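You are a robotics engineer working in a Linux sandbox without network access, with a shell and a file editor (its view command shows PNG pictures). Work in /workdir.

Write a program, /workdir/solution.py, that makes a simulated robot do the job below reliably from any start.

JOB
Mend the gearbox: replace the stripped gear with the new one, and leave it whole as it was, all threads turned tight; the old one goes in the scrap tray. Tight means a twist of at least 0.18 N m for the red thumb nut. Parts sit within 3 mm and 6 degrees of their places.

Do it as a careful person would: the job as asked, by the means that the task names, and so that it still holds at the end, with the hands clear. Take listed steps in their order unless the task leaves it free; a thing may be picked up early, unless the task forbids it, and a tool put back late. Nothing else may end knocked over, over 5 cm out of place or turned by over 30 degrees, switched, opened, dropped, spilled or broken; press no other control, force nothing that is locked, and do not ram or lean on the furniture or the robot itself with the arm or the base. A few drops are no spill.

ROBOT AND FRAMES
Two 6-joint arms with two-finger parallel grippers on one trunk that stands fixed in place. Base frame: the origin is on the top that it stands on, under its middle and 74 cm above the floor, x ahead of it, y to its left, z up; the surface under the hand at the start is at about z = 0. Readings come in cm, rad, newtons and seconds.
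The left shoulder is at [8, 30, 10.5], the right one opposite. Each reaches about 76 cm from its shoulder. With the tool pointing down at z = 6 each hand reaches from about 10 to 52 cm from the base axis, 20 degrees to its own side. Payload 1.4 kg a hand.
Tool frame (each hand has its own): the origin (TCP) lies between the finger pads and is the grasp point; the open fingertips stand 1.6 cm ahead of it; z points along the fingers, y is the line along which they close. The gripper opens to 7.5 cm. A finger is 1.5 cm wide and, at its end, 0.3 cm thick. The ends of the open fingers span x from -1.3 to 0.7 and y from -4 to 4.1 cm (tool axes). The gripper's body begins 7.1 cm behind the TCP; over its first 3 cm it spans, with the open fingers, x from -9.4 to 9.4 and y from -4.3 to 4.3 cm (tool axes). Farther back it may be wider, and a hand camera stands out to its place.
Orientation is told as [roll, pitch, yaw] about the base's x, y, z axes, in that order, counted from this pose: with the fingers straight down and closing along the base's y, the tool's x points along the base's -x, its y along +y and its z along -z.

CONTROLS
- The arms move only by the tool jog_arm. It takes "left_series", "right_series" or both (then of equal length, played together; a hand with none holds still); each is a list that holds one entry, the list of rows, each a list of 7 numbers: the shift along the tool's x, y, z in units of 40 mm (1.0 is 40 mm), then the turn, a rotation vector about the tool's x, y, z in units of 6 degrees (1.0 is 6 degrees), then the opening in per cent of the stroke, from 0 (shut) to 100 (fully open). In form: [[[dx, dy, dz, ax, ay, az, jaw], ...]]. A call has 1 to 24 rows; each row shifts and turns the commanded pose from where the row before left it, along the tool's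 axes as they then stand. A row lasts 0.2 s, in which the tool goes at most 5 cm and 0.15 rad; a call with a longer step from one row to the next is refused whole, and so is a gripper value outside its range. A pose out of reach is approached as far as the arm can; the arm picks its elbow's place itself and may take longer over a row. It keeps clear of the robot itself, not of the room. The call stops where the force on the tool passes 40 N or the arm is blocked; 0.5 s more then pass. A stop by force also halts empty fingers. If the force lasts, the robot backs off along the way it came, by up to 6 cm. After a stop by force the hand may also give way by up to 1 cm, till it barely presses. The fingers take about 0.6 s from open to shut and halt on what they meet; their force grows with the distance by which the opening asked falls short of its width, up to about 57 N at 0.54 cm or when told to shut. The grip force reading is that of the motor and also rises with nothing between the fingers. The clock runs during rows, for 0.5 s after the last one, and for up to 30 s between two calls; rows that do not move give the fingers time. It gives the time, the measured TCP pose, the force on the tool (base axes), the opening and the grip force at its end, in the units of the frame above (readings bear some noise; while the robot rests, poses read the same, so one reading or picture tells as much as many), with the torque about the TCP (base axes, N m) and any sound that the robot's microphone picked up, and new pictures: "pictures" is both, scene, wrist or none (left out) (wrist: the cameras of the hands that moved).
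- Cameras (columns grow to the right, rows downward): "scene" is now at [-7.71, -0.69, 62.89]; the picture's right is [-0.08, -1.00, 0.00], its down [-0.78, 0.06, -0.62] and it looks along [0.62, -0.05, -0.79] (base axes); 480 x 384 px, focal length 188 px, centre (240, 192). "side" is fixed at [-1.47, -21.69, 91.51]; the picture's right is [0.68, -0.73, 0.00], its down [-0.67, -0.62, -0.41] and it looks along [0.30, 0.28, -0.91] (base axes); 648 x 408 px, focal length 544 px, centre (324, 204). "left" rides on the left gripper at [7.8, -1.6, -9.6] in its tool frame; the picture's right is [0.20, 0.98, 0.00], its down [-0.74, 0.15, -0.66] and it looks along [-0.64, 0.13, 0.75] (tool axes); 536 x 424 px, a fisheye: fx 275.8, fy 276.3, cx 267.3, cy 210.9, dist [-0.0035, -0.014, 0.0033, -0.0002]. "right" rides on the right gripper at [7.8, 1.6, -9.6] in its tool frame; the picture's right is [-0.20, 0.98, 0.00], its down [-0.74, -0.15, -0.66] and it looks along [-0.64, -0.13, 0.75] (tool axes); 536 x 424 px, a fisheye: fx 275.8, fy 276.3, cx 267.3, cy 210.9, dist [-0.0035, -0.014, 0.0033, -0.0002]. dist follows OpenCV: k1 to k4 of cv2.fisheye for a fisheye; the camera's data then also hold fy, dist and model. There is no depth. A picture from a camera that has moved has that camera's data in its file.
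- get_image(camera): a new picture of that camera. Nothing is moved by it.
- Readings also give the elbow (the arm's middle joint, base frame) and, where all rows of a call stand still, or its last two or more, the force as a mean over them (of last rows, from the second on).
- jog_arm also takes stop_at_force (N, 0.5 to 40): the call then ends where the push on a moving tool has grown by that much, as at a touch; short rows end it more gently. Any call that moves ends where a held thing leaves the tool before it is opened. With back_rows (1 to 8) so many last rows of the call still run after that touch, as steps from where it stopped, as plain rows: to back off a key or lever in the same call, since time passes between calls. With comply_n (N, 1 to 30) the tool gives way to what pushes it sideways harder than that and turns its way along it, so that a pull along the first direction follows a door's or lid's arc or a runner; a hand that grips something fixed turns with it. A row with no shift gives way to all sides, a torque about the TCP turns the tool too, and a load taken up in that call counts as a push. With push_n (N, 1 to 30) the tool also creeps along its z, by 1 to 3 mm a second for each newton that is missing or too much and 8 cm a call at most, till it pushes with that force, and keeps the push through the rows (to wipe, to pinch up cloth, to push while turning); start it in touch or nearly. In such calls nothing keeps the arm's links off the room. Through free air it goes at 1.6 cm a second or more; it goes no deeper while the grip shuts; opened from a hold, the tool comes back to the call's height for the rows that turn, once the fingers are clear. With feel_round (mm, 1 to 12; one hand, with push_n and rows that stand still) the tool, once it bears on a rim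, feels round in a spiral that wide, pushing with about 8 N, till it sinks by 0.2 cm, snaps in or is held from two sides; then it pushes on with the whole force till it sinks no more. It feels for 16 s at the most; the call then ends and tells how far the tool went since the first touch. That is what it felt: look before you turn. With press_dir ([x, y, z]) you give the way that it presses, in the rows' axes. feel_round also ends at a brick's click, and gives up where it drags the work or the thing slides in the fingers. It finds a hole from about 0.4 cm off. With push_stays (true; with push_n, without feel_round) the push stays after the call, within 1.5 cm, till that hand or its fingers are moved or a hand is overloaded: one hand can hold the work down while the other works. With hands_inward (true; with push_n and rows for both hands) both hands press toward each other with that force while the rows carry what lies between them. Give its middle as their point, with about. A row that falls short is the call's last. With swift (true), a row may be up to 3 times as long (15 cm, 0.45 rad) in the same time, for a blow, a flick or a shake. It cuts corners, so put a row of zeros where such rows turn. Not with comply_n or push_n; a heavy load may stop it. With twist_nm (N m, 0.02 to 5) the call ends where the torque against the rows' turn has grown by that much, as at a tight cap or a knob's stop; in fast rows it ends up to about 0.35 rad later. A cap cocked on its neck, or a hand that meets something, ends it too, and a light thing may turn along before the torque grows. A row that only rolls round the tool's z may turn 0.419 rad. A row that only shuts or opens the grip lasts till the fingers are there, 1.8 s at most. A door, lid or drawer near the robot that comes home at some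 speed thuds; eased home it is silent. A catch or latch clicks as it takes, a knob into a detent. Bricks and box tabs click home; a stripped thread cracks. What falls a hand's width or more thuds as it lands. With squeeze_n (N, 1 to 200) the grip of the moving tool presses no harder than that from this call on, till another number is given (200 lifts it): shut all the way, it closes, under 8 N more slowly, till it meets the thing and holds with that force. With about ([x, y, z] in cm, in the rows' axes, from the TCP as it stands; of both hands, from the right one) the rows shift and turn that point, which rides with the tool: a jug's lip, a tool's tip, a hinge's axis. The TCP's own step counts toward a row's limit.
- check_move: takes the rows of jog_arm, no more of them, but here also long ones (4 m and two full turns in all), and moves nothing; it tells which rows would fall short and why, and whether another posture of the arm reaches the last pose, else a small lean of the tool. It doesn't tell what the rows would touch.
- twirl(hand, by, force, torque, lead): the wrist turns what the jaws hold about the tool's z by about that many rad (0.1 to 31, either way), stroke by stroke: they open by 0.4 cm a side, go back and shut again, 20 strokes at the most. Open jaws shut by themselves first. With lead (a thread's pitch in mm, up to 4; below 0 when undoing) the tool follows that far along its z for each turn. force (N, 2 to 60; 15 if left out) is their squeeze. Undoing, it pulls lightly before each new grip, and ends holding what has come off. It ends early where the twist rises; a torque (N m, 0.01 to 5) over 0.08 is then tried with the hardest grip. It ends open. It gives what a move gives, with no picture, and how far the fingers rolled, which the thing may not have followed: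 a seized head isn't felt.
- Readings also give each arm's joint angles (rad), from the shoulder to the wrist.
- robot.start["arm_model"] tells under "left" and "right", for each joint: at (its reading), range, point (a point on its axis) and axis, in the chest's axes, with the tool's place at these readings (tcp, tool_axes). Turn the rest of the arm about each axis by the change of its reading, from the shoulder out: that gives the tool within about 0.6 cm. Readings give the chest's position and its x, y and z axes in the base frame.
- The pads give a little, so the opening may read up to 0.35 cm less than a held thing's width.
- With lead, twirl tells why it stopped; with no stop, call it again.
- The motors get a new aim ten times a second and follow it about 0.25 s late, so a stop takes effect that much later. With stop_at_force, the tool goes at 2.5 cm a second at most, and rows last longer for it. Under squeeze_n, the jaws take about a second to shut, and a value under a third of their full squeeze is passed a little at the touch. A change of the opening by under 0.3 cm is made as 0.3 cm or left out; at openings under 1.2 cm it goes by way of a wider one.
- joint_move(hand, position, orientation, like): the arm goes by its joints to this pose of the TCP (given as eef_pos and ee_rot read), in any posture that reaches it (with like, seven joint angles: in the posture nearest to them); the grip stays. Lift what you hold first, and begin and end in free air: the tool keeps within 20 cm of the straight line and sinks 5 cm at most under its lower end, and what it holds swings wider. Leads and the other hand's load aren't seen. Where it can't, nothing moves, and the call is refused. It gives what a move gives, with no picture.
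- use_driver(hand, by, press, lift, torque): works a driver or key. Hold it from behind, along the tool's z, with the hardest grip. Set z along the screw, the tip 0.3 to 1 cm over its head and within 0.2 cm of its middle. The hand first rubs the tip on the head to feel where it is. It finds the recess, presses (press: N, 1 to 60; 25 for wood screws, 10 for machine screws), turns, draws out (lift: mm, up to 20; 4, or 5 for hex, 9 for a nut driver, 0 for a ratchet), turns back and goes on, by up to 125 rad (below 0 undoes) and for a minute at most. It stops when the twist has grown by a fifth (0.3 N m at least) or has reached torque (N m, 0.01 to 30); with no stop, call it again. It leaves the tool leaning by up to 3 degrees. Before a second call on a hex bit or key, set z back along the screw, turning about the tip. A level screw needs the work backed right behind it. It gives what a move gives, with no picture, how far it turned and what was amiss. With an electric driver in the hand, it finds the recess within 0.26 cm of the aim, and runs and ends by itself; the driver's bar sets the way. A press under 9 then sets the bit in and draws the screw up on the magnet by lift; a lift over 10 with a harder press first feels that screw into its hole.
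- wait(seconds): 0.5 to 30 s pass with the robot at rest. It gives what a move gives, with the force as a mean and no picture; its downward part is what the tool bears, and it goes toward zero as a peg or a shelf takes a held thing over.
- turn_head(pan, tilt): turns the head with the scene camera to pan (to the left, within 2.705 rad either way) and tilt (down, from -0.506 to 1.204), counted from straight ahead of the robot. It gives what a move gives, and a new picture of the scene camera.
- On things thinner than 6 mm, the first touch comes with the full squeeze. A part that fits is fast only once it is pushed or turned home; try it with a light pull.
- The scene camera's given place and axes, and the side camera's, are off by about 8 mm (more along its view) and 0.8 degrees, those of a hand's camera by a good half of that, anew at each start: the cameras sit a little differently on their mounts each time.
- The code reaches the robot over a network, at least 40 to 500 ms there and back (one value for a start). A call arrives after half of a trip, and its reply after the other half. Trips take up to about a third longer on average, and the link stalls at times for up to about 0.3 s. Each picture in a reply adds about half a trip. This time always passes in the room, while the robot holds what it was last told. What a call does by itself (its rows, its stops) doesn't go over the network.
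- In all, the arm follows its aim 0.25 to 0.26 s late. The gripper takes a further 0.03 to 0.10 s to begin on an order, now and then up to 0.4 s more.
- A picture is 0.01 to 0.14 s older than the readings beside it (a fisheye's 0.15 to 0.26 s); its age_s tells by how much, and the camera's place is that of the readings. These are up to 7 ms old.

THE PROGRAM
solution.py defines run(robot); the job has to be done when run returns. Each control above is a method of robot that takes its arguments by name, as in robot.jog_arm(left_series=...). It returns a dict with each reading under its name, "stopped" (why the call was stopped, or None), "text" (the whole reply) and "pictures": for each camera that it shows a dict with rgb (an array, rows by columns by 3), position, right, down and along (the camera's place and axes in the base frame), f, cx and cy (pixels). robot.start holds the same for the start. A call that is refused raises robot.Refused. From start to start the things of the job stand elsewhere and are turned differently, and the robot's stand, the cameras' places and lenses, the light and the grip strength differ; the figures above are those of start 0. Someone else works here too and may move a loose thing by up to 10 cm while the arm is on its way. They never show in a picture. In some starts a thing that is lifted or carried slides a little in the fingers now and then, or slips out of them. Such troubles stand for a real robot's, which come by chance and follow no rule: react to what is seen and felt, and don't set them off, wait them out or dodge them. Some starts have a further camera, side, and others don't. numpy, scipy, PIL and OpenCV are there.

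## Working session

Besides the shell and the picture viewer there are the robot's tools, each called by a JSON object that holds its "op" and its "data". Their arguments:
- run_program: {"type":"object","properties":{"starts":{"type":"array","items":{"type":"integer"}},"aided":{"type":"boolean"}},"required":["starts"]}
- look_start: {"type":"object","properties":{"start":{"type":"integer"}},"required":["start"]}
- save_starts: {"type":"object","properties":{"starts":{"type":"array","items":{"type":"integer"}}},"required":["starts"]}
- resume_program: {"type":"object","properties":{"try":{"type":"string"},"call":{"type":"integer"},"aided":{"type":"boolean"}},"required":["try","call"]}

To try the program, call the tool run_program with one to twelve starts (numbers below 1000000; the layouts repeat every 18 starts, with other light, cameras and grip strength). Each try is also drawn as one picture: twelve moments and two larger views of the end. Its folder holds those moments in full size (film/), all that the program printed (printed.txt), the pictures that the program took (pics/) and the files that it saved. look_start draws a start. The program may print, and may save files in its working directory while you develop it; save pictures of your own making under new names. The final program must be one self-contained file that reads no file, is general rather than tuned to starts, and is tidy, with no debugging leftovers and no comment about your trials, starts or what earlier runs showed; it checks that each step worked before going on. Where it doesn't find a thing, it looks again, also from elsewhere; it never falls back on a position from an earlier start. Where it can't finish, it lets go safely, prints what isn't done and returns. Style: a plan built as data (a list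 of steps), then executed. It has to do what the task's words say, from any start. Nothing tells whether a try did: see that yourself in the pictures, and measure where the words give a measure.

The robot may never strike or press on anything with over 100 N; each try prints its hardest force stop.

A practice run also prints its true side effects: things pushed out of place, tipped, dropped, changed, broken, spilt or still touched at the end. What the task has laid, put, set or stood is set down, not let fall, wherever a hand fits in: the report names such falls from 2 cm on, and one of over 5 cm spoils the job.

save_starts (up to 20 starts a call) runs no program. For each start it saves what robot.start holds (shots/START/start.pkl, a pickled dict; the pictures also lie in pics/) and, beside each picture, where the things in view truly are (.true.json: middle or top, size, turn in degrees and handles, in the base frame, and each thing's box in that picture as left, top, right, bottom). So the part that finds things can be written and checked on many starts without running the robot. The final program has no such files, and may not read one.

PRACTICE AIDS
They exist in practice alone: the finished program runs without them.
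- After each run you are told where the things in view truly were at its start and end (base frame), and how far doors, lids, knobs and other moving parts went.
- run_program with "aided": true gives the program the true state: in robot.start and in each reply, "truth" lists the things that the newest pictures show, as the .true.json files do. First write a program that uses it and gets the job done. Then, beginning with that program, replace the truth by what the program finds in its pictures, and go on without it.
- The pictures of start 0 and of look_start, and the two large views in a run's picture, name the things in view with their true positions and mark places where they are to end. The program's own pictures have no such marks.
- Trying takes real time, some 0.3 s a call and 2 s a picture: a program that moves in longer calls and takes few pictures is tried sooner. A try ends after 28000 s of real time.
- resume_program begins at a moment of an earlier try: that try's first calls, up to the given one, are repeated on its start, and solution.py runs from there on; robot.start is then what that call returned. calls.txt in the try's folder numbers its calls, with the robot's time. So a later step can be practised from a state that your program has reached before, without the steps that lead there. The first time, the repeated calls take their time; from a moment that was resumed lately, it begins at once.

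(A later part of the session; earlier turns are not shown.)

View /workdir/dev/v.png

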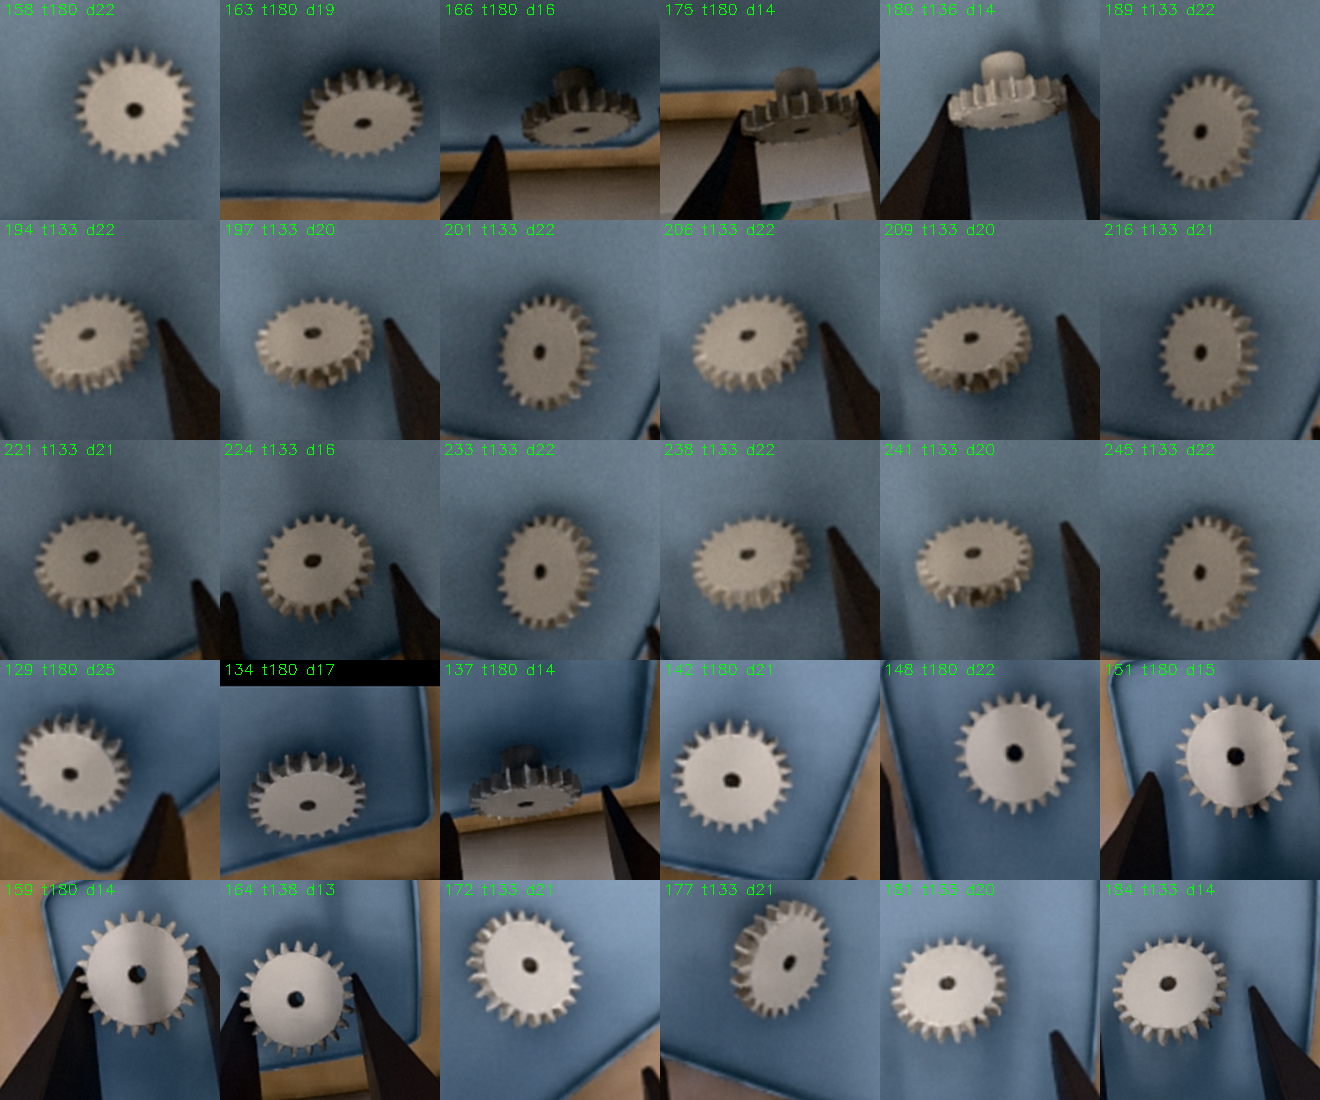

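```bash
cd /workdir && cp dev/fallback.py solution.py && md5sum solution.py && wc -l src/*.py dev/src025/*.py
```

```text
dee5e9a9d504cfee375f4d086f159d1c  solution.py
   185 src/a_geo.py
   199 src/b_cam.py
   101 src/c_things.py
   337 src/d_hand.py
    78 src/dbg.py
   225 src/e_find.py
   232 src/f_job.py
   523 src/g_steps.py
     9 src/mk.py
    34 src/x1.py
    63 src/x2.py
    76 src/x3.py
    37 src/x4.py
    20 src/x5.py
    25 src/x6.py
    17 src/x7.py
    24 src/xc.py
    21 src/xd.py
     7 src/xe.py
    25 src/xf.py
     5 src/xm.py
    11 src/xr.py
    65 src/z_main.py
   179 dev/src025/a_geo.py
   195 dev/src025/b_cam.py
    85 dev/src025/c_things.py
   337 dev/src025/d_hand.py
    78 dev/src025/dbg.py
   190 dev/src025/e_find.py
   210 dev/src025/f_job.py
   487 dev/src025/g_steps.py
     9 dev/src025/mk.py
    34 dev/src025/x1.py
    63 dev/src025/x2.py
    76 dev/src025/x3.py
    37 dev/src025/x4.py
    20 dev/src025/x5.py
    25 dev/src025/x6.py
    17 dev/src025/x7.py
    24 dev/src025/xc.py
    21 dev/src025/xd.py
     5 dev/src025/xm.py
    11 dev/src025/xr.py
    63 dev/src025/z_main.py
  4485 total
```

```bash
cd /workdir && cat src/c_things.py
```

```text
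# --------------------------------------------------------------- the things
# The gearbox's frame lies on the table under its middle, x towards the large gear.

CASE_HALF = (9.6, 3.7)
CASE_TOP = 5.2
WELL_HALF = (7.31, 3.41)
WELL_FLOOR = 2.72
PLATE_TOP = 2.28
STUD_X = 8.4
STUD_TOP = 6.4
COVER_TOP = 5.7
SHAFT_X = -1.16
GEARS = ((-4.8, 1.6), (SHAFT_X, 2.4), (3.68, 2.8))  # x and outer radius
COVER_PLATE, HOLE_RADIUS = 0.5, 0.37
HANDLE_HALF, HANDLE_TOP = (1.94, 0.56), 2.3
GEAR_RADIUS, GEAR_ROOT, HUB_RADIUS, GEAR_DISC, GEAR_HEIGHT = 2.4, 1.95, 0.8, 0.8, 2.37
NUT_RADIUS, NECK_RADIUS, NUT_NECK, NUT_HEIGHT = 1.267, 0.65, 0.455, 1.395

CASE_EDGES = np.vstack(
    [rectangle_edge(*CASE_HALF, CASE_TOP, -1, BLUE), rectangle_edge(*WELL_HALF, CASE_TOP, 1, BLUE),
     rectangle_edge(*WELL_HALF, WELL_FLOOR, -1, BLUE)]
    + [round_edge([x, y, PLATE_TOP], 0.25, 1, RED, 10) for x in (10.2, -10.2) for y in (4.8, -4.8)])


def case_model(nuts, covered):
    """The gearbox with nuts on the given ends, with or without its cover."""
    def model(eye):
        points, sides = CASE_EDGES[:, :3], CASE_EDGES[:, 6:9]
        floor, plate = points[:, 2] == WELL_FLOOR, points[:, 2] == PLATE_TOP
        rim = ~floor & ~plate & (np.abs(points[:, :2]) < np.add(WELL_HALF, 0.1)).all(1)
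        through = points + (eye - points) * ((CASE_TOP - points[:, 2]) / (eye[2] - points[:, 2]))[:, None]
        hidden = floor & (np.abs(through[:, :2]) > np.subtract(WELL_HALF, 0.15)).any(1)
        outline = np.add(CASE_HALF, 0.15)
        hidden |= plate & behind_box(points, eye, [*-outline, PLATE_TOP + 0.05], [*outline, COVER_TOP])
        hidden |= rim & ((unit(eye - points) * sides).sum(1) > -0.06)
        for x, radius in GEARS:
            hidden |= behind_cylinder(points, eye, (x, 0), radius + 0.1, 2.8, 3.6)
            hidden |= behind_cylinder(points, eye, (x, 0), 0.95, 2.8, 5.1)
        for end in (1, -1):
            shape = (1.45, 5.6, 7.2) if end in nuts else (0.4, 5.3, STUD_TOP)
            hidden |= behind_cylinder(points, eye, (end * STUD_X, 0), *shape)
        if covered:
            hidden |= behind_box(points, eye, [-2.15, -0.75, 5.6], [2.15, 0.75, 7.6])
        return CASE_EDGES[~hidden]
    return model


def edge_on(eye, z):
    """Whether a level face at this height is seen too flatly to make it out."""
    return abs(eye[2] - z) < 0.3 * length(eye)


def nut_model(eye):
    """A thumb nut, a disc on a short neck; its frame lies in the middle of its lower face."""
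    sizes, edges = [(NUT_RADIUS, NUT_NECK, NUT_HEIGHT), (NECK_RADIUS, 0, NUT_NECK)], []
    for own, (radius, bottom, top), count in zip(sizes, sizes[::-1], (64, 32)):
        outline = cylinder_outline(eye, *own, 1, GREEN, count)
        beyond = 2 * outline[:, :3] - eye
        edges.append(outline[~behind_cylinder(beyond, eye, (0, 0), radius, bottom - 0.03, top + 0.03)])
    face = NUT_HEIGHT if eye[2] > 0 else 0
    if not edge_on(eye, face):
        edges.append(round_edge([0, 0, face], 0.325, 1, RED, 20))
    if eye[2] < -0.6 * length(eye):
        edges.append(round_edge([0, 0, 0], NECK_RADIUS, -1, RED, 20))
    return np.vstack(edges)


def handle_model(eye):
    """The cover's red handle; the cover's frame lies in the middle of its lower face."""
    return box_outline(eye, [-HANDLE_HALF[0], -HANDLE_HALF[1], COVER_PLATE], [*HANDLE_HALF, HANDLE_TOP], NOT_RED)


def cover_model(eye):
    """The handle with the faint edges and holes of the clear plate."""
    holes = [round_edge([x, 0, COVER_PLATE], HOLE_RADIUS, -1, WARM, 16) for x in (STUD_X, -STUD_X)]
    plate = box_outline(eye, [-CASE_HALF[0], -CASE_HALF[1], 0], [*CASE_HALF, COVER_PLATE], WARM, 0.3)
    return np.vstack([handle_model(eye), plate, *holes])


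def gear_model(eye):
    """The disc and bore of the middle gear; its frame lies in the middle of its lower face."""
    face, mouth = (GEAR_DISC, GEAR_HEIGHT) if eye[2] > 0 else (0, 0)
    disc = round_edge([0, 0, face], GEAR_ROOT, -1, RED, 88)
    hidden = behind_cylinder(disc[:, :3], eye, (0, 0), HUB_RADIUS + 0.1, GEAR_DISC, GEAR_HEIGHT + 0.05)
    edges = np.vstack([disc[~hidden], round_edge([0, 0, mouth], 0.335, 1, RED, 24)])
    return edges[:0] if edge_on(eye, face) else edges


def tooth_phase(picture, gear, teeth, radius, z, mix):
    """The angle of a tooth in the gear's frame."""
    ring = round_edge([0, 0, z], radius, 1, mix, 12 * teeth)[:, :3]
    pixels = picture.pixels(apply(gear, ring))[None]
    values = picture.colours(pixels)[0] @ mix
    values -= ndimage.uniform_filter1d(values, 12, mode="wrap")
    eye = apply(inverse(gear), picture.pose[:3, 3])
    use = ndimage.minimum_filter1d(picture.shows(pixels)[0], 12, mode="wrap")
    use &= ~behind_cylinder(ring, eye, (0, 0), HUB_RADIUS + 0.1, GEAR_DISC, GEAR_HEIGHT)
    wave = (values * np.exp(1j * teeth * np.arctan2(ring[:, 1], ring[:, 0])))[use].sum()
    return np.angle(wave) / teeth
```

```bash
cd /workdir && cat src/e_find.py src/f_job.py
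```

```text
# ----------------------------------------------------- finding things by colour

def chroma(colours):
    """Red and blue against green, as logarithms."""
    logs = np.log(np.maximum(colours, 0) + 8)
    return logs[..., [0, 2]] - logs[..., 1:2]


def ramp(values, low, high):
    return np.clip((values - low) / (high - low), 0, 1)


def table_chroma(picture, centre, half):
    """The commonest yellowish chroma in a region of the table: that of its wood."""
    chart = Chart(picture, 0, centre, half, 0.7)
    values = chroma(chart.colours[chart.shown])
    mode = np.median(values[values[:, 1] <= np.percentile(values[:, 1], 40)], 0)
    for radius in (0.15, 0.12, 0.08, 0.06, 0.06):
        mode = values[length(values - mode) <= max(radius, length(values - mode).min())].mean(0)
    return mode


# Each of these rates colours from 0 to 1, given their chroma against that of the table.

def redness(tint, colours):
    return ramp(tint[..., 0], 0.35, 0.65)


def greyness(tint, colours):
    return ramp(tint @ [-1, 1], 0.1, 0.4)


def blueness(tint, colours):
    return ramp(-tint[..., 0], 0.25, 0.38)


def whiteness(tint, colours):
    brightness = np.sqrt(np.maximum(colours[..., 0], 0) / 255)
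    return greyness(tint, colours) * brightness * (1.2 - blueness(tint, colours))


def yellowness(tint, colours):
    return ramp(-tint[..., 1], 0.05, 0.3) * (1 - redness(tint, colours))


def grey_or_red(tint, colours):
    return np.maximum(greyness(tint, colours), redness(tint, colours))


class Chart:
    """A picture redrawn from above as if all of it lay at one height."""

    def __init__(self, picture, z, centre, half, cell):
        self.cell = cell
        steps = [np.arange(c - h, c + h, cell) for c, h in zip(centre, np.broadcast_to(half, 2))]
        self.points = np.stack(np.meshgrid(*steps, [z], indexing="ij"), -1)[:, :, 0]
        pixels = picture.pixels(self.points)
        self.colours, self.shown = picture.colours(pixels), picture.shows(pixels)

    def rate(self, rating, table):
        return rating(chroma(self.colours) - table, self.colours)

    def match(self, feature, half, turns):
        """Places and turns at which a round or oblong patch stands out, with scores, best first."""
        border = 0.6 + 0.1 * np.max(half)
        size = int((np.hypot(*np.broadcast_to(half, 2)) + border + 0.5) / self.cell)
        offsets = np.stack(np.mgrid[-size:size + 1, -size:size + 1], -1) * self.cell

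        def mean(layer, kernel):
            kernel = np.float32(kernel / kernel.sum())
            return cv2.filter2D(np.float32(layer * self.shown), -1, kernel, borderType=cv2.BORDER_CONSTANT)

        scores = []
        for yaw in turns:
            local = offsets @ upright(0, 0, 0, yaw)[:2, :2]
            beyond = length(local) - half if np.ndim(half) == 0 else (np.abs(local) - half).max(-1)
            patch, ring = beyond < 0, (beyond > 0.4) & (beyond < 0.4 + border)
            sides = [ring & (way * local[..., axis] > 0) for way in (1, -1) for axis in (0, 1)]
            inside = mean(feature, patch) / np.maximum(mean(1, patch), 0.75)
            outside = [1 - mean(1 - feature, side) / np.maximum(mean(1, side), 0.4) for side in sides]
            scores.append(inside - np.max(outside, 0))
        best, turn = np.max(scores, 0), np.asarray(turns)[np.argmax(scores, 0)]
        peaks = (best == ndimage.maximum_filter(best, 2 * int(1.5 / self.cell) + 1)) & (best > 0.08)
        found = [(best[i, j], self.points[i, j], turn[i, j]) for i, j in np.argwhere(peaks)]
        return sorted(found, key=lambda peak: -peak[0])


@dataclass
class Kind:
    """What the program knows of a kind of thing."""

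    half: tuple  # half its footprint
    top: float
    colour: object  # rates the colour of the patch that gives it away
    patch: object  # half the size of that patch; a radius if the thing is round
    patch_z: float
    model: object = None  # its edges
    rough: object = None  # those that are clear enough to find it by
    possible: float = 0.57  # the share of them that a fit has to meet
    sure: float = 0.74  # the share at which the search ends
    grip_z: float = 0.0  # how high above its lower face the TCP goes
    width: float = 0.0  # how wide it is there
    rim_z: float = 0.0  # the middle of a round part's disc
    profile: tuple = ()  # radius and height of the edges that a round part may rest on
    rests: tuple = (0,)  # the tilts at which it stays


CASE = Kind((10.8, 5.6), 7.5, grey_or_red, (9.4, 3.5), CASE_TOP, possible=0.42, sure=0.55)
TRAY = Kind((6.5, 5.5), 3.2, redness, (6.3, 5.3), 2.5)
COVER = Kind(CASE_HALF, HANDLE_TOP, redness, (2.1, 0.7), 1.5, cover_model, handle_model, possible=0.5, sure=0.7,
             grip_z=2.45, width=1.15)
NUT = Kind((1.3, 1.3), NUT_HEIGHT, redness, 1.3, 1.0, nut_model, nut_model, grip_z=2.1, width=2.5, rim_z=0.925,
           profile=((NECK_RADIUS, 0), (NUT_RADIUS, NUT_NECK), (NUT_RADIUS, NUT_HEIGHT)), rests=(0, np.pi / 2, np.pi))
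NEW_GEAR = Kind((2.4, 2.4), GEAR_HEIGHT, whiteness, 2.0, 1.0, gear_model, gear_model, grip_z=2.7, width=1.6, rim_z=0.4,
                profile=((GEAR_RADIUS, 0), (GEAR_RADIUS, GEAR_DISC), (HUB_RADIUS, GEAR_HEIGHT)), rests=(0, 2.37, np.pi))
OLD_GEAR = replace(NEW_GEAR, possible=0.48, sure=0.65, colour=yellowness)
LEAN = 0.65  # how far the tool can lean with its fingertips on the table


class Thing:
    """Something on the table. A part of the gearbox has a seat: its pose in the gearbox's frame."""

    def __init__(self, name, kind, seat=None, fitted=False):
        self.name, self.kind, self.seat, self.fitted = name, kind, seat, fitted
        self.round = np.ndim(kind.patch) == 0
        self.pose = None  # where it was last seen
        self.known = False  # whether it may be expected to lie there still
        self.held = None  # its pose in the tool's frame while a hand has it
        self.width = kind.width  # where the fingers take it

    @property
    def tumbled(self):
        """Whether it is a round part that was last seen on its side or upside down."""
        return self.round and not self.fitted and tilt_of(self.pose) > LEAN

    def lowest(self, place):
        """The height of its lowest point at a pose."""
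        if not self.round:
            return place[2, 3] - np.abs(place[2, :2]) @ self.kind.half
        return place[2, 3] + min(z * place[2, 2] - radius * length(place[2, :2]) for radius, z in self.kind.profile)

    def turned_over(self, place):
        """The pose that has a round part's disc in the same place, the other way up."""
        return place @ pose((0, 0, 2 * self.kind.rim_z)) @ tipped(np.pi)

    def distance(self, points):
        """How far points are from its bounding box."""
        local = apply(inverse(self.pose), points)
        beyond = np.abs(local) - [*self.kind.half, 0]
        beyond[..., 2] = local[..., 2] - self.kind.top
        return length(np.maximum(beyond, 0))

    def covers(self, other):
        """Whether a pose lies within its footprint."""
        return (np.abs(apply(inverse(self.pose), other[:3, 3])[:2]) < self.kind.half).all()

    def hides(self, points, picture):
        """Which points it may hide in a picture."""
        local, half = inverse(self.pose), np.add(self.kind.half, 0.7)
        return behind_box(apply(local, points), apply(local, picture.pose[:3, 3]),
                          [*-half, -1], [*half, 0.8 * self.kind.top])

    def sightings(self, picture, table, floor, centre, half):
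        """Poses at which its colour and size show if it stands at the floor's height, with scores."""
        kind = self.kind
        chart = Chart(picture, floor + kind.patch_z, centre, half, np.clip(np.min(kind.patch) / 8, 0.2, 0.4))
        yaw = -np.pi / 2 if self.pose is None else yaw_of(self.pose)
        turns = [yaw] if self.round else yaw + np.radians(np.arange(-90, 90, 6))
        found = chart.match(chart.rate(kind.colour, table), kind.patch, turns)
        return [(score, upright(*point[:2], floor, turn)) for score, point, turn in found]

    def leaning(self, place, turn, picture):
        """A sighted pose, tipped and slid along the line of sight until its low edge is on the table."""
        patch, eye = np.array([0, 0, self.kind.patch_z]), picture.pose[:3, 3]
        sight, leant = apply(place, patch) - eye, place @ pose(patch) @ turn @ pose(-patch)
        return pose(-sight * self.lowest(leant) / sight[2]) @ leant


WORK_CENTRE, WORK_HALF = (26, 0), (24, 46)
# Points on the outside of the gripper and its camera, in the tool's frame.
GRIPPER = np.array([(x, way * y, z) for way in (1, -1) for x, y, z in (
    (0, 2.3, 1.6), (-2.5, 2.6, -0.5), (0.6, 2.8, -1.2), (-4, 3, -2.4), (-5.7, 3, -4.3), (0.6, 4.5, -5.2),
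    (-9.4, 4.3, -7.1), (-4.5, 4.3, -7.1), (4.5, 4.3, -7.1), (9.4, 4.3, -7.1), (11, 2, -9))])


class Room:
    """Where the table is bare and flat, and where other people's things may stand.

    The landmark is where the first of the things lies on this chart.
    """

    def __init__(self, picture, table, things):
        self.landmark = things[0].pose
        self.chart = chart = Chart(picture, 0, WORK_CENTRE, WORK_HALF, 0.5)
        ours = np.any([thing.hides(chart.points.reshape(-1, 3), picture) for thing in things], 0)
        ours = ours.reshape(chart.shown.shape)
        wood = chart.shown & (chart.rate(lambda tint, _: length(tint), table) < 0.13)
        blue = chart.shown & (chart.rate(blueness, table) > 0.8)
        blue &= chart.colours[..., 1] > 0.4 * np.median(chart.colours[wood][:, 1])
        wood, blue = self.large_patches(wood), self.large_patches(blue)
        self.flat = np.maximum(self.depth(wood), self.depth(blue))
        self.open = self.depth(ndimage.binary_closing(wood | blue | ours, np.ones((5, 5))))

    @staticmethod
    def large_patches(mask):
        mask = ndimage.binary_opening(ndimage.median_filter(mask, 3), np.ones((5, 5)))
        labels, _ = ndimage.label(mask)
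        return mask & (np.bincount(labels.ravel())[labels] > 500)

    def depth(self, mask):
        """How far each cell lies inside a region."""
        return ndimage.distance_transform_edt(np.pad(mask, 1))[1:-1, 1:-1] * self.chart.cell

    def read(self, layer, points):
        cells = np.round((points[..., :2] - self.chart.points[0, 0, :2]) / self.chart.cell).astype(int)
        cells = np.clip(cells, 0, np.subtract(layer.shape, 1))
        return layer[cells[..., 0], cells[..., 1]]

    def crowding(self, poses, shape, layer, things, wanted):
        """By how much a shape of points falls short of the wanted clearance, at each of many poses."""
        poses = np.asarray(poses)
        points = np.einsum("nij,kj->nki", poses[:, :3, :3], shape) + poses[:, None, :3, 3]
        clearance = np.min([self.read(layer, points)] + [thing.distance(points) for thing in things], 0)
        return np.maximum(wanted - clearance, 0).max(1) ** 2


# ------------------------------------------------- what is known, and looking

NARROW, WIDE = (8, 5, 3, 2, 2), (24, 16, 11, 7, 4, 3, 2, 2)
PINNED = (0.05, 0.05, 0.05, 0.005, 0.005, 0.005)
ALL_ROUND = np.arange(24) * np.pi / 12
HEAD_POSES = ((0, 0.95), (0.35, 1.05), (-0.35, 1.05))
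FLOORS = (0.2, WELL_FLOOR, COVER_TOP)
LEANS = [pose(turn=way * np.array(turn)) for turn in ((0.38, 0, 0), (0.82, 0, 0), (0, 0.3, 0)) for way in (1, -1)]


def squared(held):
    """A part's pose in the tool's frame as the flat pads allow it: it can only slide and pivot between them."""
    turn = upright(0, 0, 0, 0 if held[1, 1] > 0 else np.pi)
    pitch = np.arctan2(held[0, 2], held[2, 2])
    return pose((held[0, 3], 0, held[2, 3]), (0, pitch, 0)) @ turn


class Job:
    """The robot, the things, and how to find and approach them."""

    def __init__(self, robot):
        self.link = Link(robot)
        self.hands = {side: Hand(self.link, side) for side in ("right", "left")}
        self.case = Thing("gearbox", CASE)
        self.tray = Thing("scrap tray", TRAY)
        self.cover = Thing("cover", COVER, upright(0, 0, CASE_TOP), True)
        self.nuts = [Thing(f"{side} nut", NUT, upright(x, 0, COVER_TOP), True)
                     for side, x in (("right", STUD_X), ("left", -STUD_X))]
        self.old = Thing("stripped gear", OLD_GEAR, upright(SHAFT_X, 0, WELL_FLOOR), True)
        self.new = Thing("new gear", NEW_GEAR, upright(SHAFT_X, 0, WELL_FLOOR))
        self.parts = [self.cover, *self.nuts, self.old, self.new]
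        self.room = None
        self.working = list(self.hands.values())
        self.chosen, self.shunned = pose(), []  # tool poses: the last one picked, and those that ended in trouble

    def named(self, name):
        return {**self.hands, **{part.name: part for part in self.parts}}[name]

    def where(self, thing):
        return self.case.pose @ thing.seat if thing.fitted else thing.pose

    def holder(self, part):
        return next((hand for hand in self.hands.values() if hand.load is part), None)

    def lying(self, *but):
        """The things that lie on the table."""
        return [thing for thing in (self.case, self.tray, *self.parts)
                if thing.pose is not None and not thing.fitted and thing.held is None and thing not in but]

    # -- moving

    def nearest_hand(self, *places):
        return min(self.hands.values(), key=lambda hand: max(hand.chain.polar(place)[0] for place in places))

    def rest(self, hand):
        hand.travel(pointing_down(*hand.chain.position(20, 0, 13), 0))
        self.working.remove(hand)

    def make_way(self, hand=None):
        """Put every hand but this one out of the way."""
        for other in [other for other in self.working if other is not hand]:
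            self.rest(other)
        self.working = [hand] if hand else []

    def choose(self, hand, poses, costs=0.0):
        """The index of the tool pose that suits the arm best and leaves the gripper most room."""
        self.make_way(hand)
        others = [thing for thing in self.lying() if not thing.covers(poses[0])]
        costs = costs + self.room.crowding(poses, GRIPPER, self.room.open, others, 2.0)
        for index, some in enumerate(poses):
            costs[index] += hand.strain(some) + 40 * max(0, -apply(some, GRIPPER)[:, 2].min())
            costs[index] += 4 * sum(alike(some, other, 1.5) and some[:3, 1] @ other[:3, 1] > 0.85 for other in self.shunned)
        for index in np.argsort(costs):
            if costs[index] < 40 and hand.allows(poses[index]):
                note("choose", hand.side, poses[index][:3, 3], np.degrees(yaw_of(poses[index])), costs[index], hand.solve(poses[index])[5])  #D
                self.chosen = poses[index]
                return index
        raise Trouble(f"the {hand.side} hand cannot get to {poses[0][:3, 3].round(1)}")

    def hover(self, hand, place):
        """Bring a hand's camera to where it has a good view of a place."""
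        distance, bearing, _ = hand.chain.polar(place)
        position = hand.chain.position(np.clip(distance, 17, 41), bearing, TRAVEL_HEIGHT + 1)
        poses = [pointing_down(*position, yaw) for yaw in ALL_ROUND[::2]]
        hand.travel(poses[self.choose(hand, poses)])

    def approach(self, hand, thing, options, costs=0.0):
        """Bring the tool over a thing, wherever it now is. Options are tool poses in the thing's frame."""
        for _ in range(4):
            before = thing.pose
            option = options[self.choose(hand, [before @ option for option in options], costs)]
            goal = before @ option
            hand.travel(raised(goal, max(TRAVEL_HEIGHT - goal[2, 3], 2)))
            if not self.spot(thing, hand.look()):
                self.seek(thing)
            elif alike(goal, thing.pose @ option, 2):
                return option
        raise Trouble(f"the {thing.name} does not stay where it is seen")

    # -- looking

    def supports(self, part, place, picture):
        """Whether a part that a picture shows at a pose would rest on the table or on another thing."""
        slack = 0.5 + 0.03 * length(place[:3, 3] - picture.pose[:3, 3])
        near = any(other.distance(place[:3, 3]) < 3 for other in self.lying(part, self.tray))
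        return place[2, 3] > -slack and part.lowest(place) < (8 if near or not part.round else 0.5 + slack)

    def fit(self, thing, picture, guess, reaches, tilt):
        """The fit of a thing near a guess, or None if it is not there."""
        kind, spread = thing.kind, [2, 2, 1, tilt, tilt, 0.15]
        if thing is self.case:
            ends = [np.sign(nut.seat[0, 3]) for nut in self.nuts if nut.fitted]
            fit = Fit(picture, levelled(guess), case_model(ends, self.cover.fitted), spread, reaches)
            plausible = fit.count >= 80 and abs(fit.pose[2, 3]) < 2.5
        else:
            rough = Fit(picture, guess, kind.rough, spread, WIDE).pose if reaches is WIDE else guess
            fit = Fit(picture, rough, kind.model, spread, NARROW)
            if thing.round and not thing.fitted and fit.share > 0.4:
                other = Fit(picture, thing.turned_over(fit.pose), kind.model, spread, NARROW)
                fit = other if other.score > 1.15 * fit.score else fit
            core = Fit(picture, fit.pose, kind.rough, PINNED, NARROW[-1:])
            twins = [self.where(part) for part in self.parts
                     if part is not thing and part.kind.model is kind.model and part.held is None]
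            plausible = (core.count >= 30 and core.share >= 0.3 and self.supports(thing, fit.pose, picture)
                         and all(twin is None or apart(twin, fit.pose) > 1 for twin in twins))
        note("fit", thing.name, fit.count, fit.share, v6(fit.pose), err(thing, fit.pose), "" if thing is self.case else f"c{core.count}/{core.share:.2f}") if thing is not self.case or fit.share < 0.7 else 0  #D
        least = kind.sure if thing.round and tilt_of(fit.pose) > LEAN else kind.possible
        return fit if plausible and fit.share >= least else None

    def sightings(self, thing, picture, centre, half):
        """The few likeliest poses of a thing by its colour."""
        table = table_chroma(picture, centre, half)
        found = []
        for floor in FLOORS if thing.seat is not None else [0]:
            found += [(score, place) for score, place in thing.sightings(picture, table, floor, centre, half)
                      if floor < 1 or self.case.covers(place)]
        return sorted(found, key=lambda sighting: -sighting[0])[:5]

    def guesses(self, thing, picture, below, tilt):
        """Ever wider sets of guesses at a thing's pose: where it was, where its colour shows, leaning there."""
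        yield [(thing.pose, reaches, tilt) for reaches in (NARROW, WIDE)]
        if thing.seat is not None and self.case.covers(thing.pose):
            yield [(self.case.pose @ thing.seat, NARROW, tilt)]
        places = [place for _, place in self.sightings(thing, picture, below, 22)]
        yield [(place, WIDE, lean) for place in places for lean in (0.03, 0.3)]
        if thing.seat is not None:
            turns = LEANS + [upright(0, 0, 0, turn) @ tipped(rest)
                             for rest in thing.kind.rests[1:] for turn in ALL_ROUND[::3 if rest < np.pi else 24]]
            yield [(thing.leaning(place, turn, picture), WIDE, 0.3) for place in places[:3] for turn in turns]

    def spot(self, thing, picture, tilt=0.03):
        """Take a thing's pose from a hand's picture. Returns whether it shows there."""
        below = picture.pose[:2, 3] + 8 * picture.pose[:2, 2]
        if thing is self.tray:
            found = [place for score, place in self.sightings(thing, picture, below, 24) if score > 0.5]
            note("tray", len(found), err(thing, found[0]) if found else "")  #D
            thing.pose = found[0] if found else thing.pose
            return bool(found)
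        fits = []
        for guesses in self.guesses(thing, picture, below, tilt):
            fits += filter(None, [self.fit(thing, picture, *guess) for guess in guesses])
            if any(fit.share >= thing.kind.sure for fit in fits):
                break
        if not fits:
            return False
        found = max(fits, key=lambda fit: fit.score).pose
        if thing is not self.case and length(found[:2, 2]) < 0.12:
            spread = [0.2, 0.2, 0.2, 0.02, 0.02, 0.02]
            found = levelled(Fit(picture, levelled(found), thing.kind.model, spread, NARROW).pose)
        elif thing.round and tilt_of(found) > LEAN:
            found = upright(*found[:3, 3], np.arctan2(found[1, 2], found[0, 2])) @ tipped(tilt_of(found))
        thing.pose, thing.known = found, True
        return True

    def scene_pictures(self):
        yield Picture(self.link.call("get_image", camera="scene")["pictures"]["scene"])
        for pan, tilt in HEAD_POSES:
            yield Picture(self.link.call("turn_head", pan=pan, tilt=tilt)["pictures"]["scene"])

    def leads(self, thing):
        """Places to look for a thing: where it was, where the head's camera may see it, then all over."""
        if thing.pose is not None:
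            yield thing.pose
        self.make_way()
        for _, place in self.sightings(thing, next(self.scene_pictures()), WORK_CENTRE, WORK_HALF)[:3]:
            yield place
        for x, y in ((22, -12), (32, -25), (34, -6), (22, 12), (32, 25), (34, 6)):
            yield upright(x, y, 0, -np.pi / 2)

    def seek(self, thing):
        """Look for a thing from one place after another."""
        for lead in self.leads(thing):
            note("seek", thing.name, lead[:3, 3])  #D
            hand = self.nearest_hand(lead)
            try:
                self.hover(hand, lead)
            except Trouble:
                self.recover()
                continue
            thing.pose = lead if thing.pose is None else thing.pose
            if self.spot(thing, hand.look(), 0.15):
                return
        raise Trouble(f"the {thing.name} is not to be found")

    def watch(self, hand, picture):
        """See where the hand's load sits in its fingers."""
        part, tool = hand.load, hand.tool()
        if abs(hand.reading("width") - part.width) > 0.5:
            raise Trouble(f"the {part.name} is no longer in the grip")
        loose = [0.5, 0.1, 0.5, 0.02, 0.2, 0.02]
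        guesses = [(part.held, PINNED, NARROW[1:]), (squared(part.held), loose, NARROW)]
        guesses += [(tipped(pitch) @ squared(part.held), loose, WIDE)
                    for pitch in ([0] if part.round else [0, 0.3, -0.3, 0.6, -0.6])]
        fits = [Fit(picture, tool @ held, part.kind.model, spread, reaches) for held, spread, reaches in guesses]
        best = max(fits, key=lambda fit: fit.count * (1.15 if fit is fits[0] else 1))
        note("watch", part.name, [f"{fit.count}/{fit.share:.2f}" for fit in fits], v6(inverse(tool @ part.held) @ best.pose), err(part, best.pose))  #D
        if best.count > 20 and best.share > 0.6:
            part.held = inverse(tool) @ best.pose

    def recover(self):
        """After a trouble: note what has left the fingers, and let go of what is fixed."""
        for hand in self.hands.values():
            part, width = hand.load, hand.reading("width")
            if part and abs(width - part.width) > 0.5:
                place = hand.tool() @ part.held
                part.pose = upright(*place[:2, 3], 0, yaw_of(place))
                part.held, part.known, hand.load = None, False, None
            if hand.load is None and hand.jaw == 0:
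                hand.relax()
                hand.grip(max(width + 1.3, 3))
```

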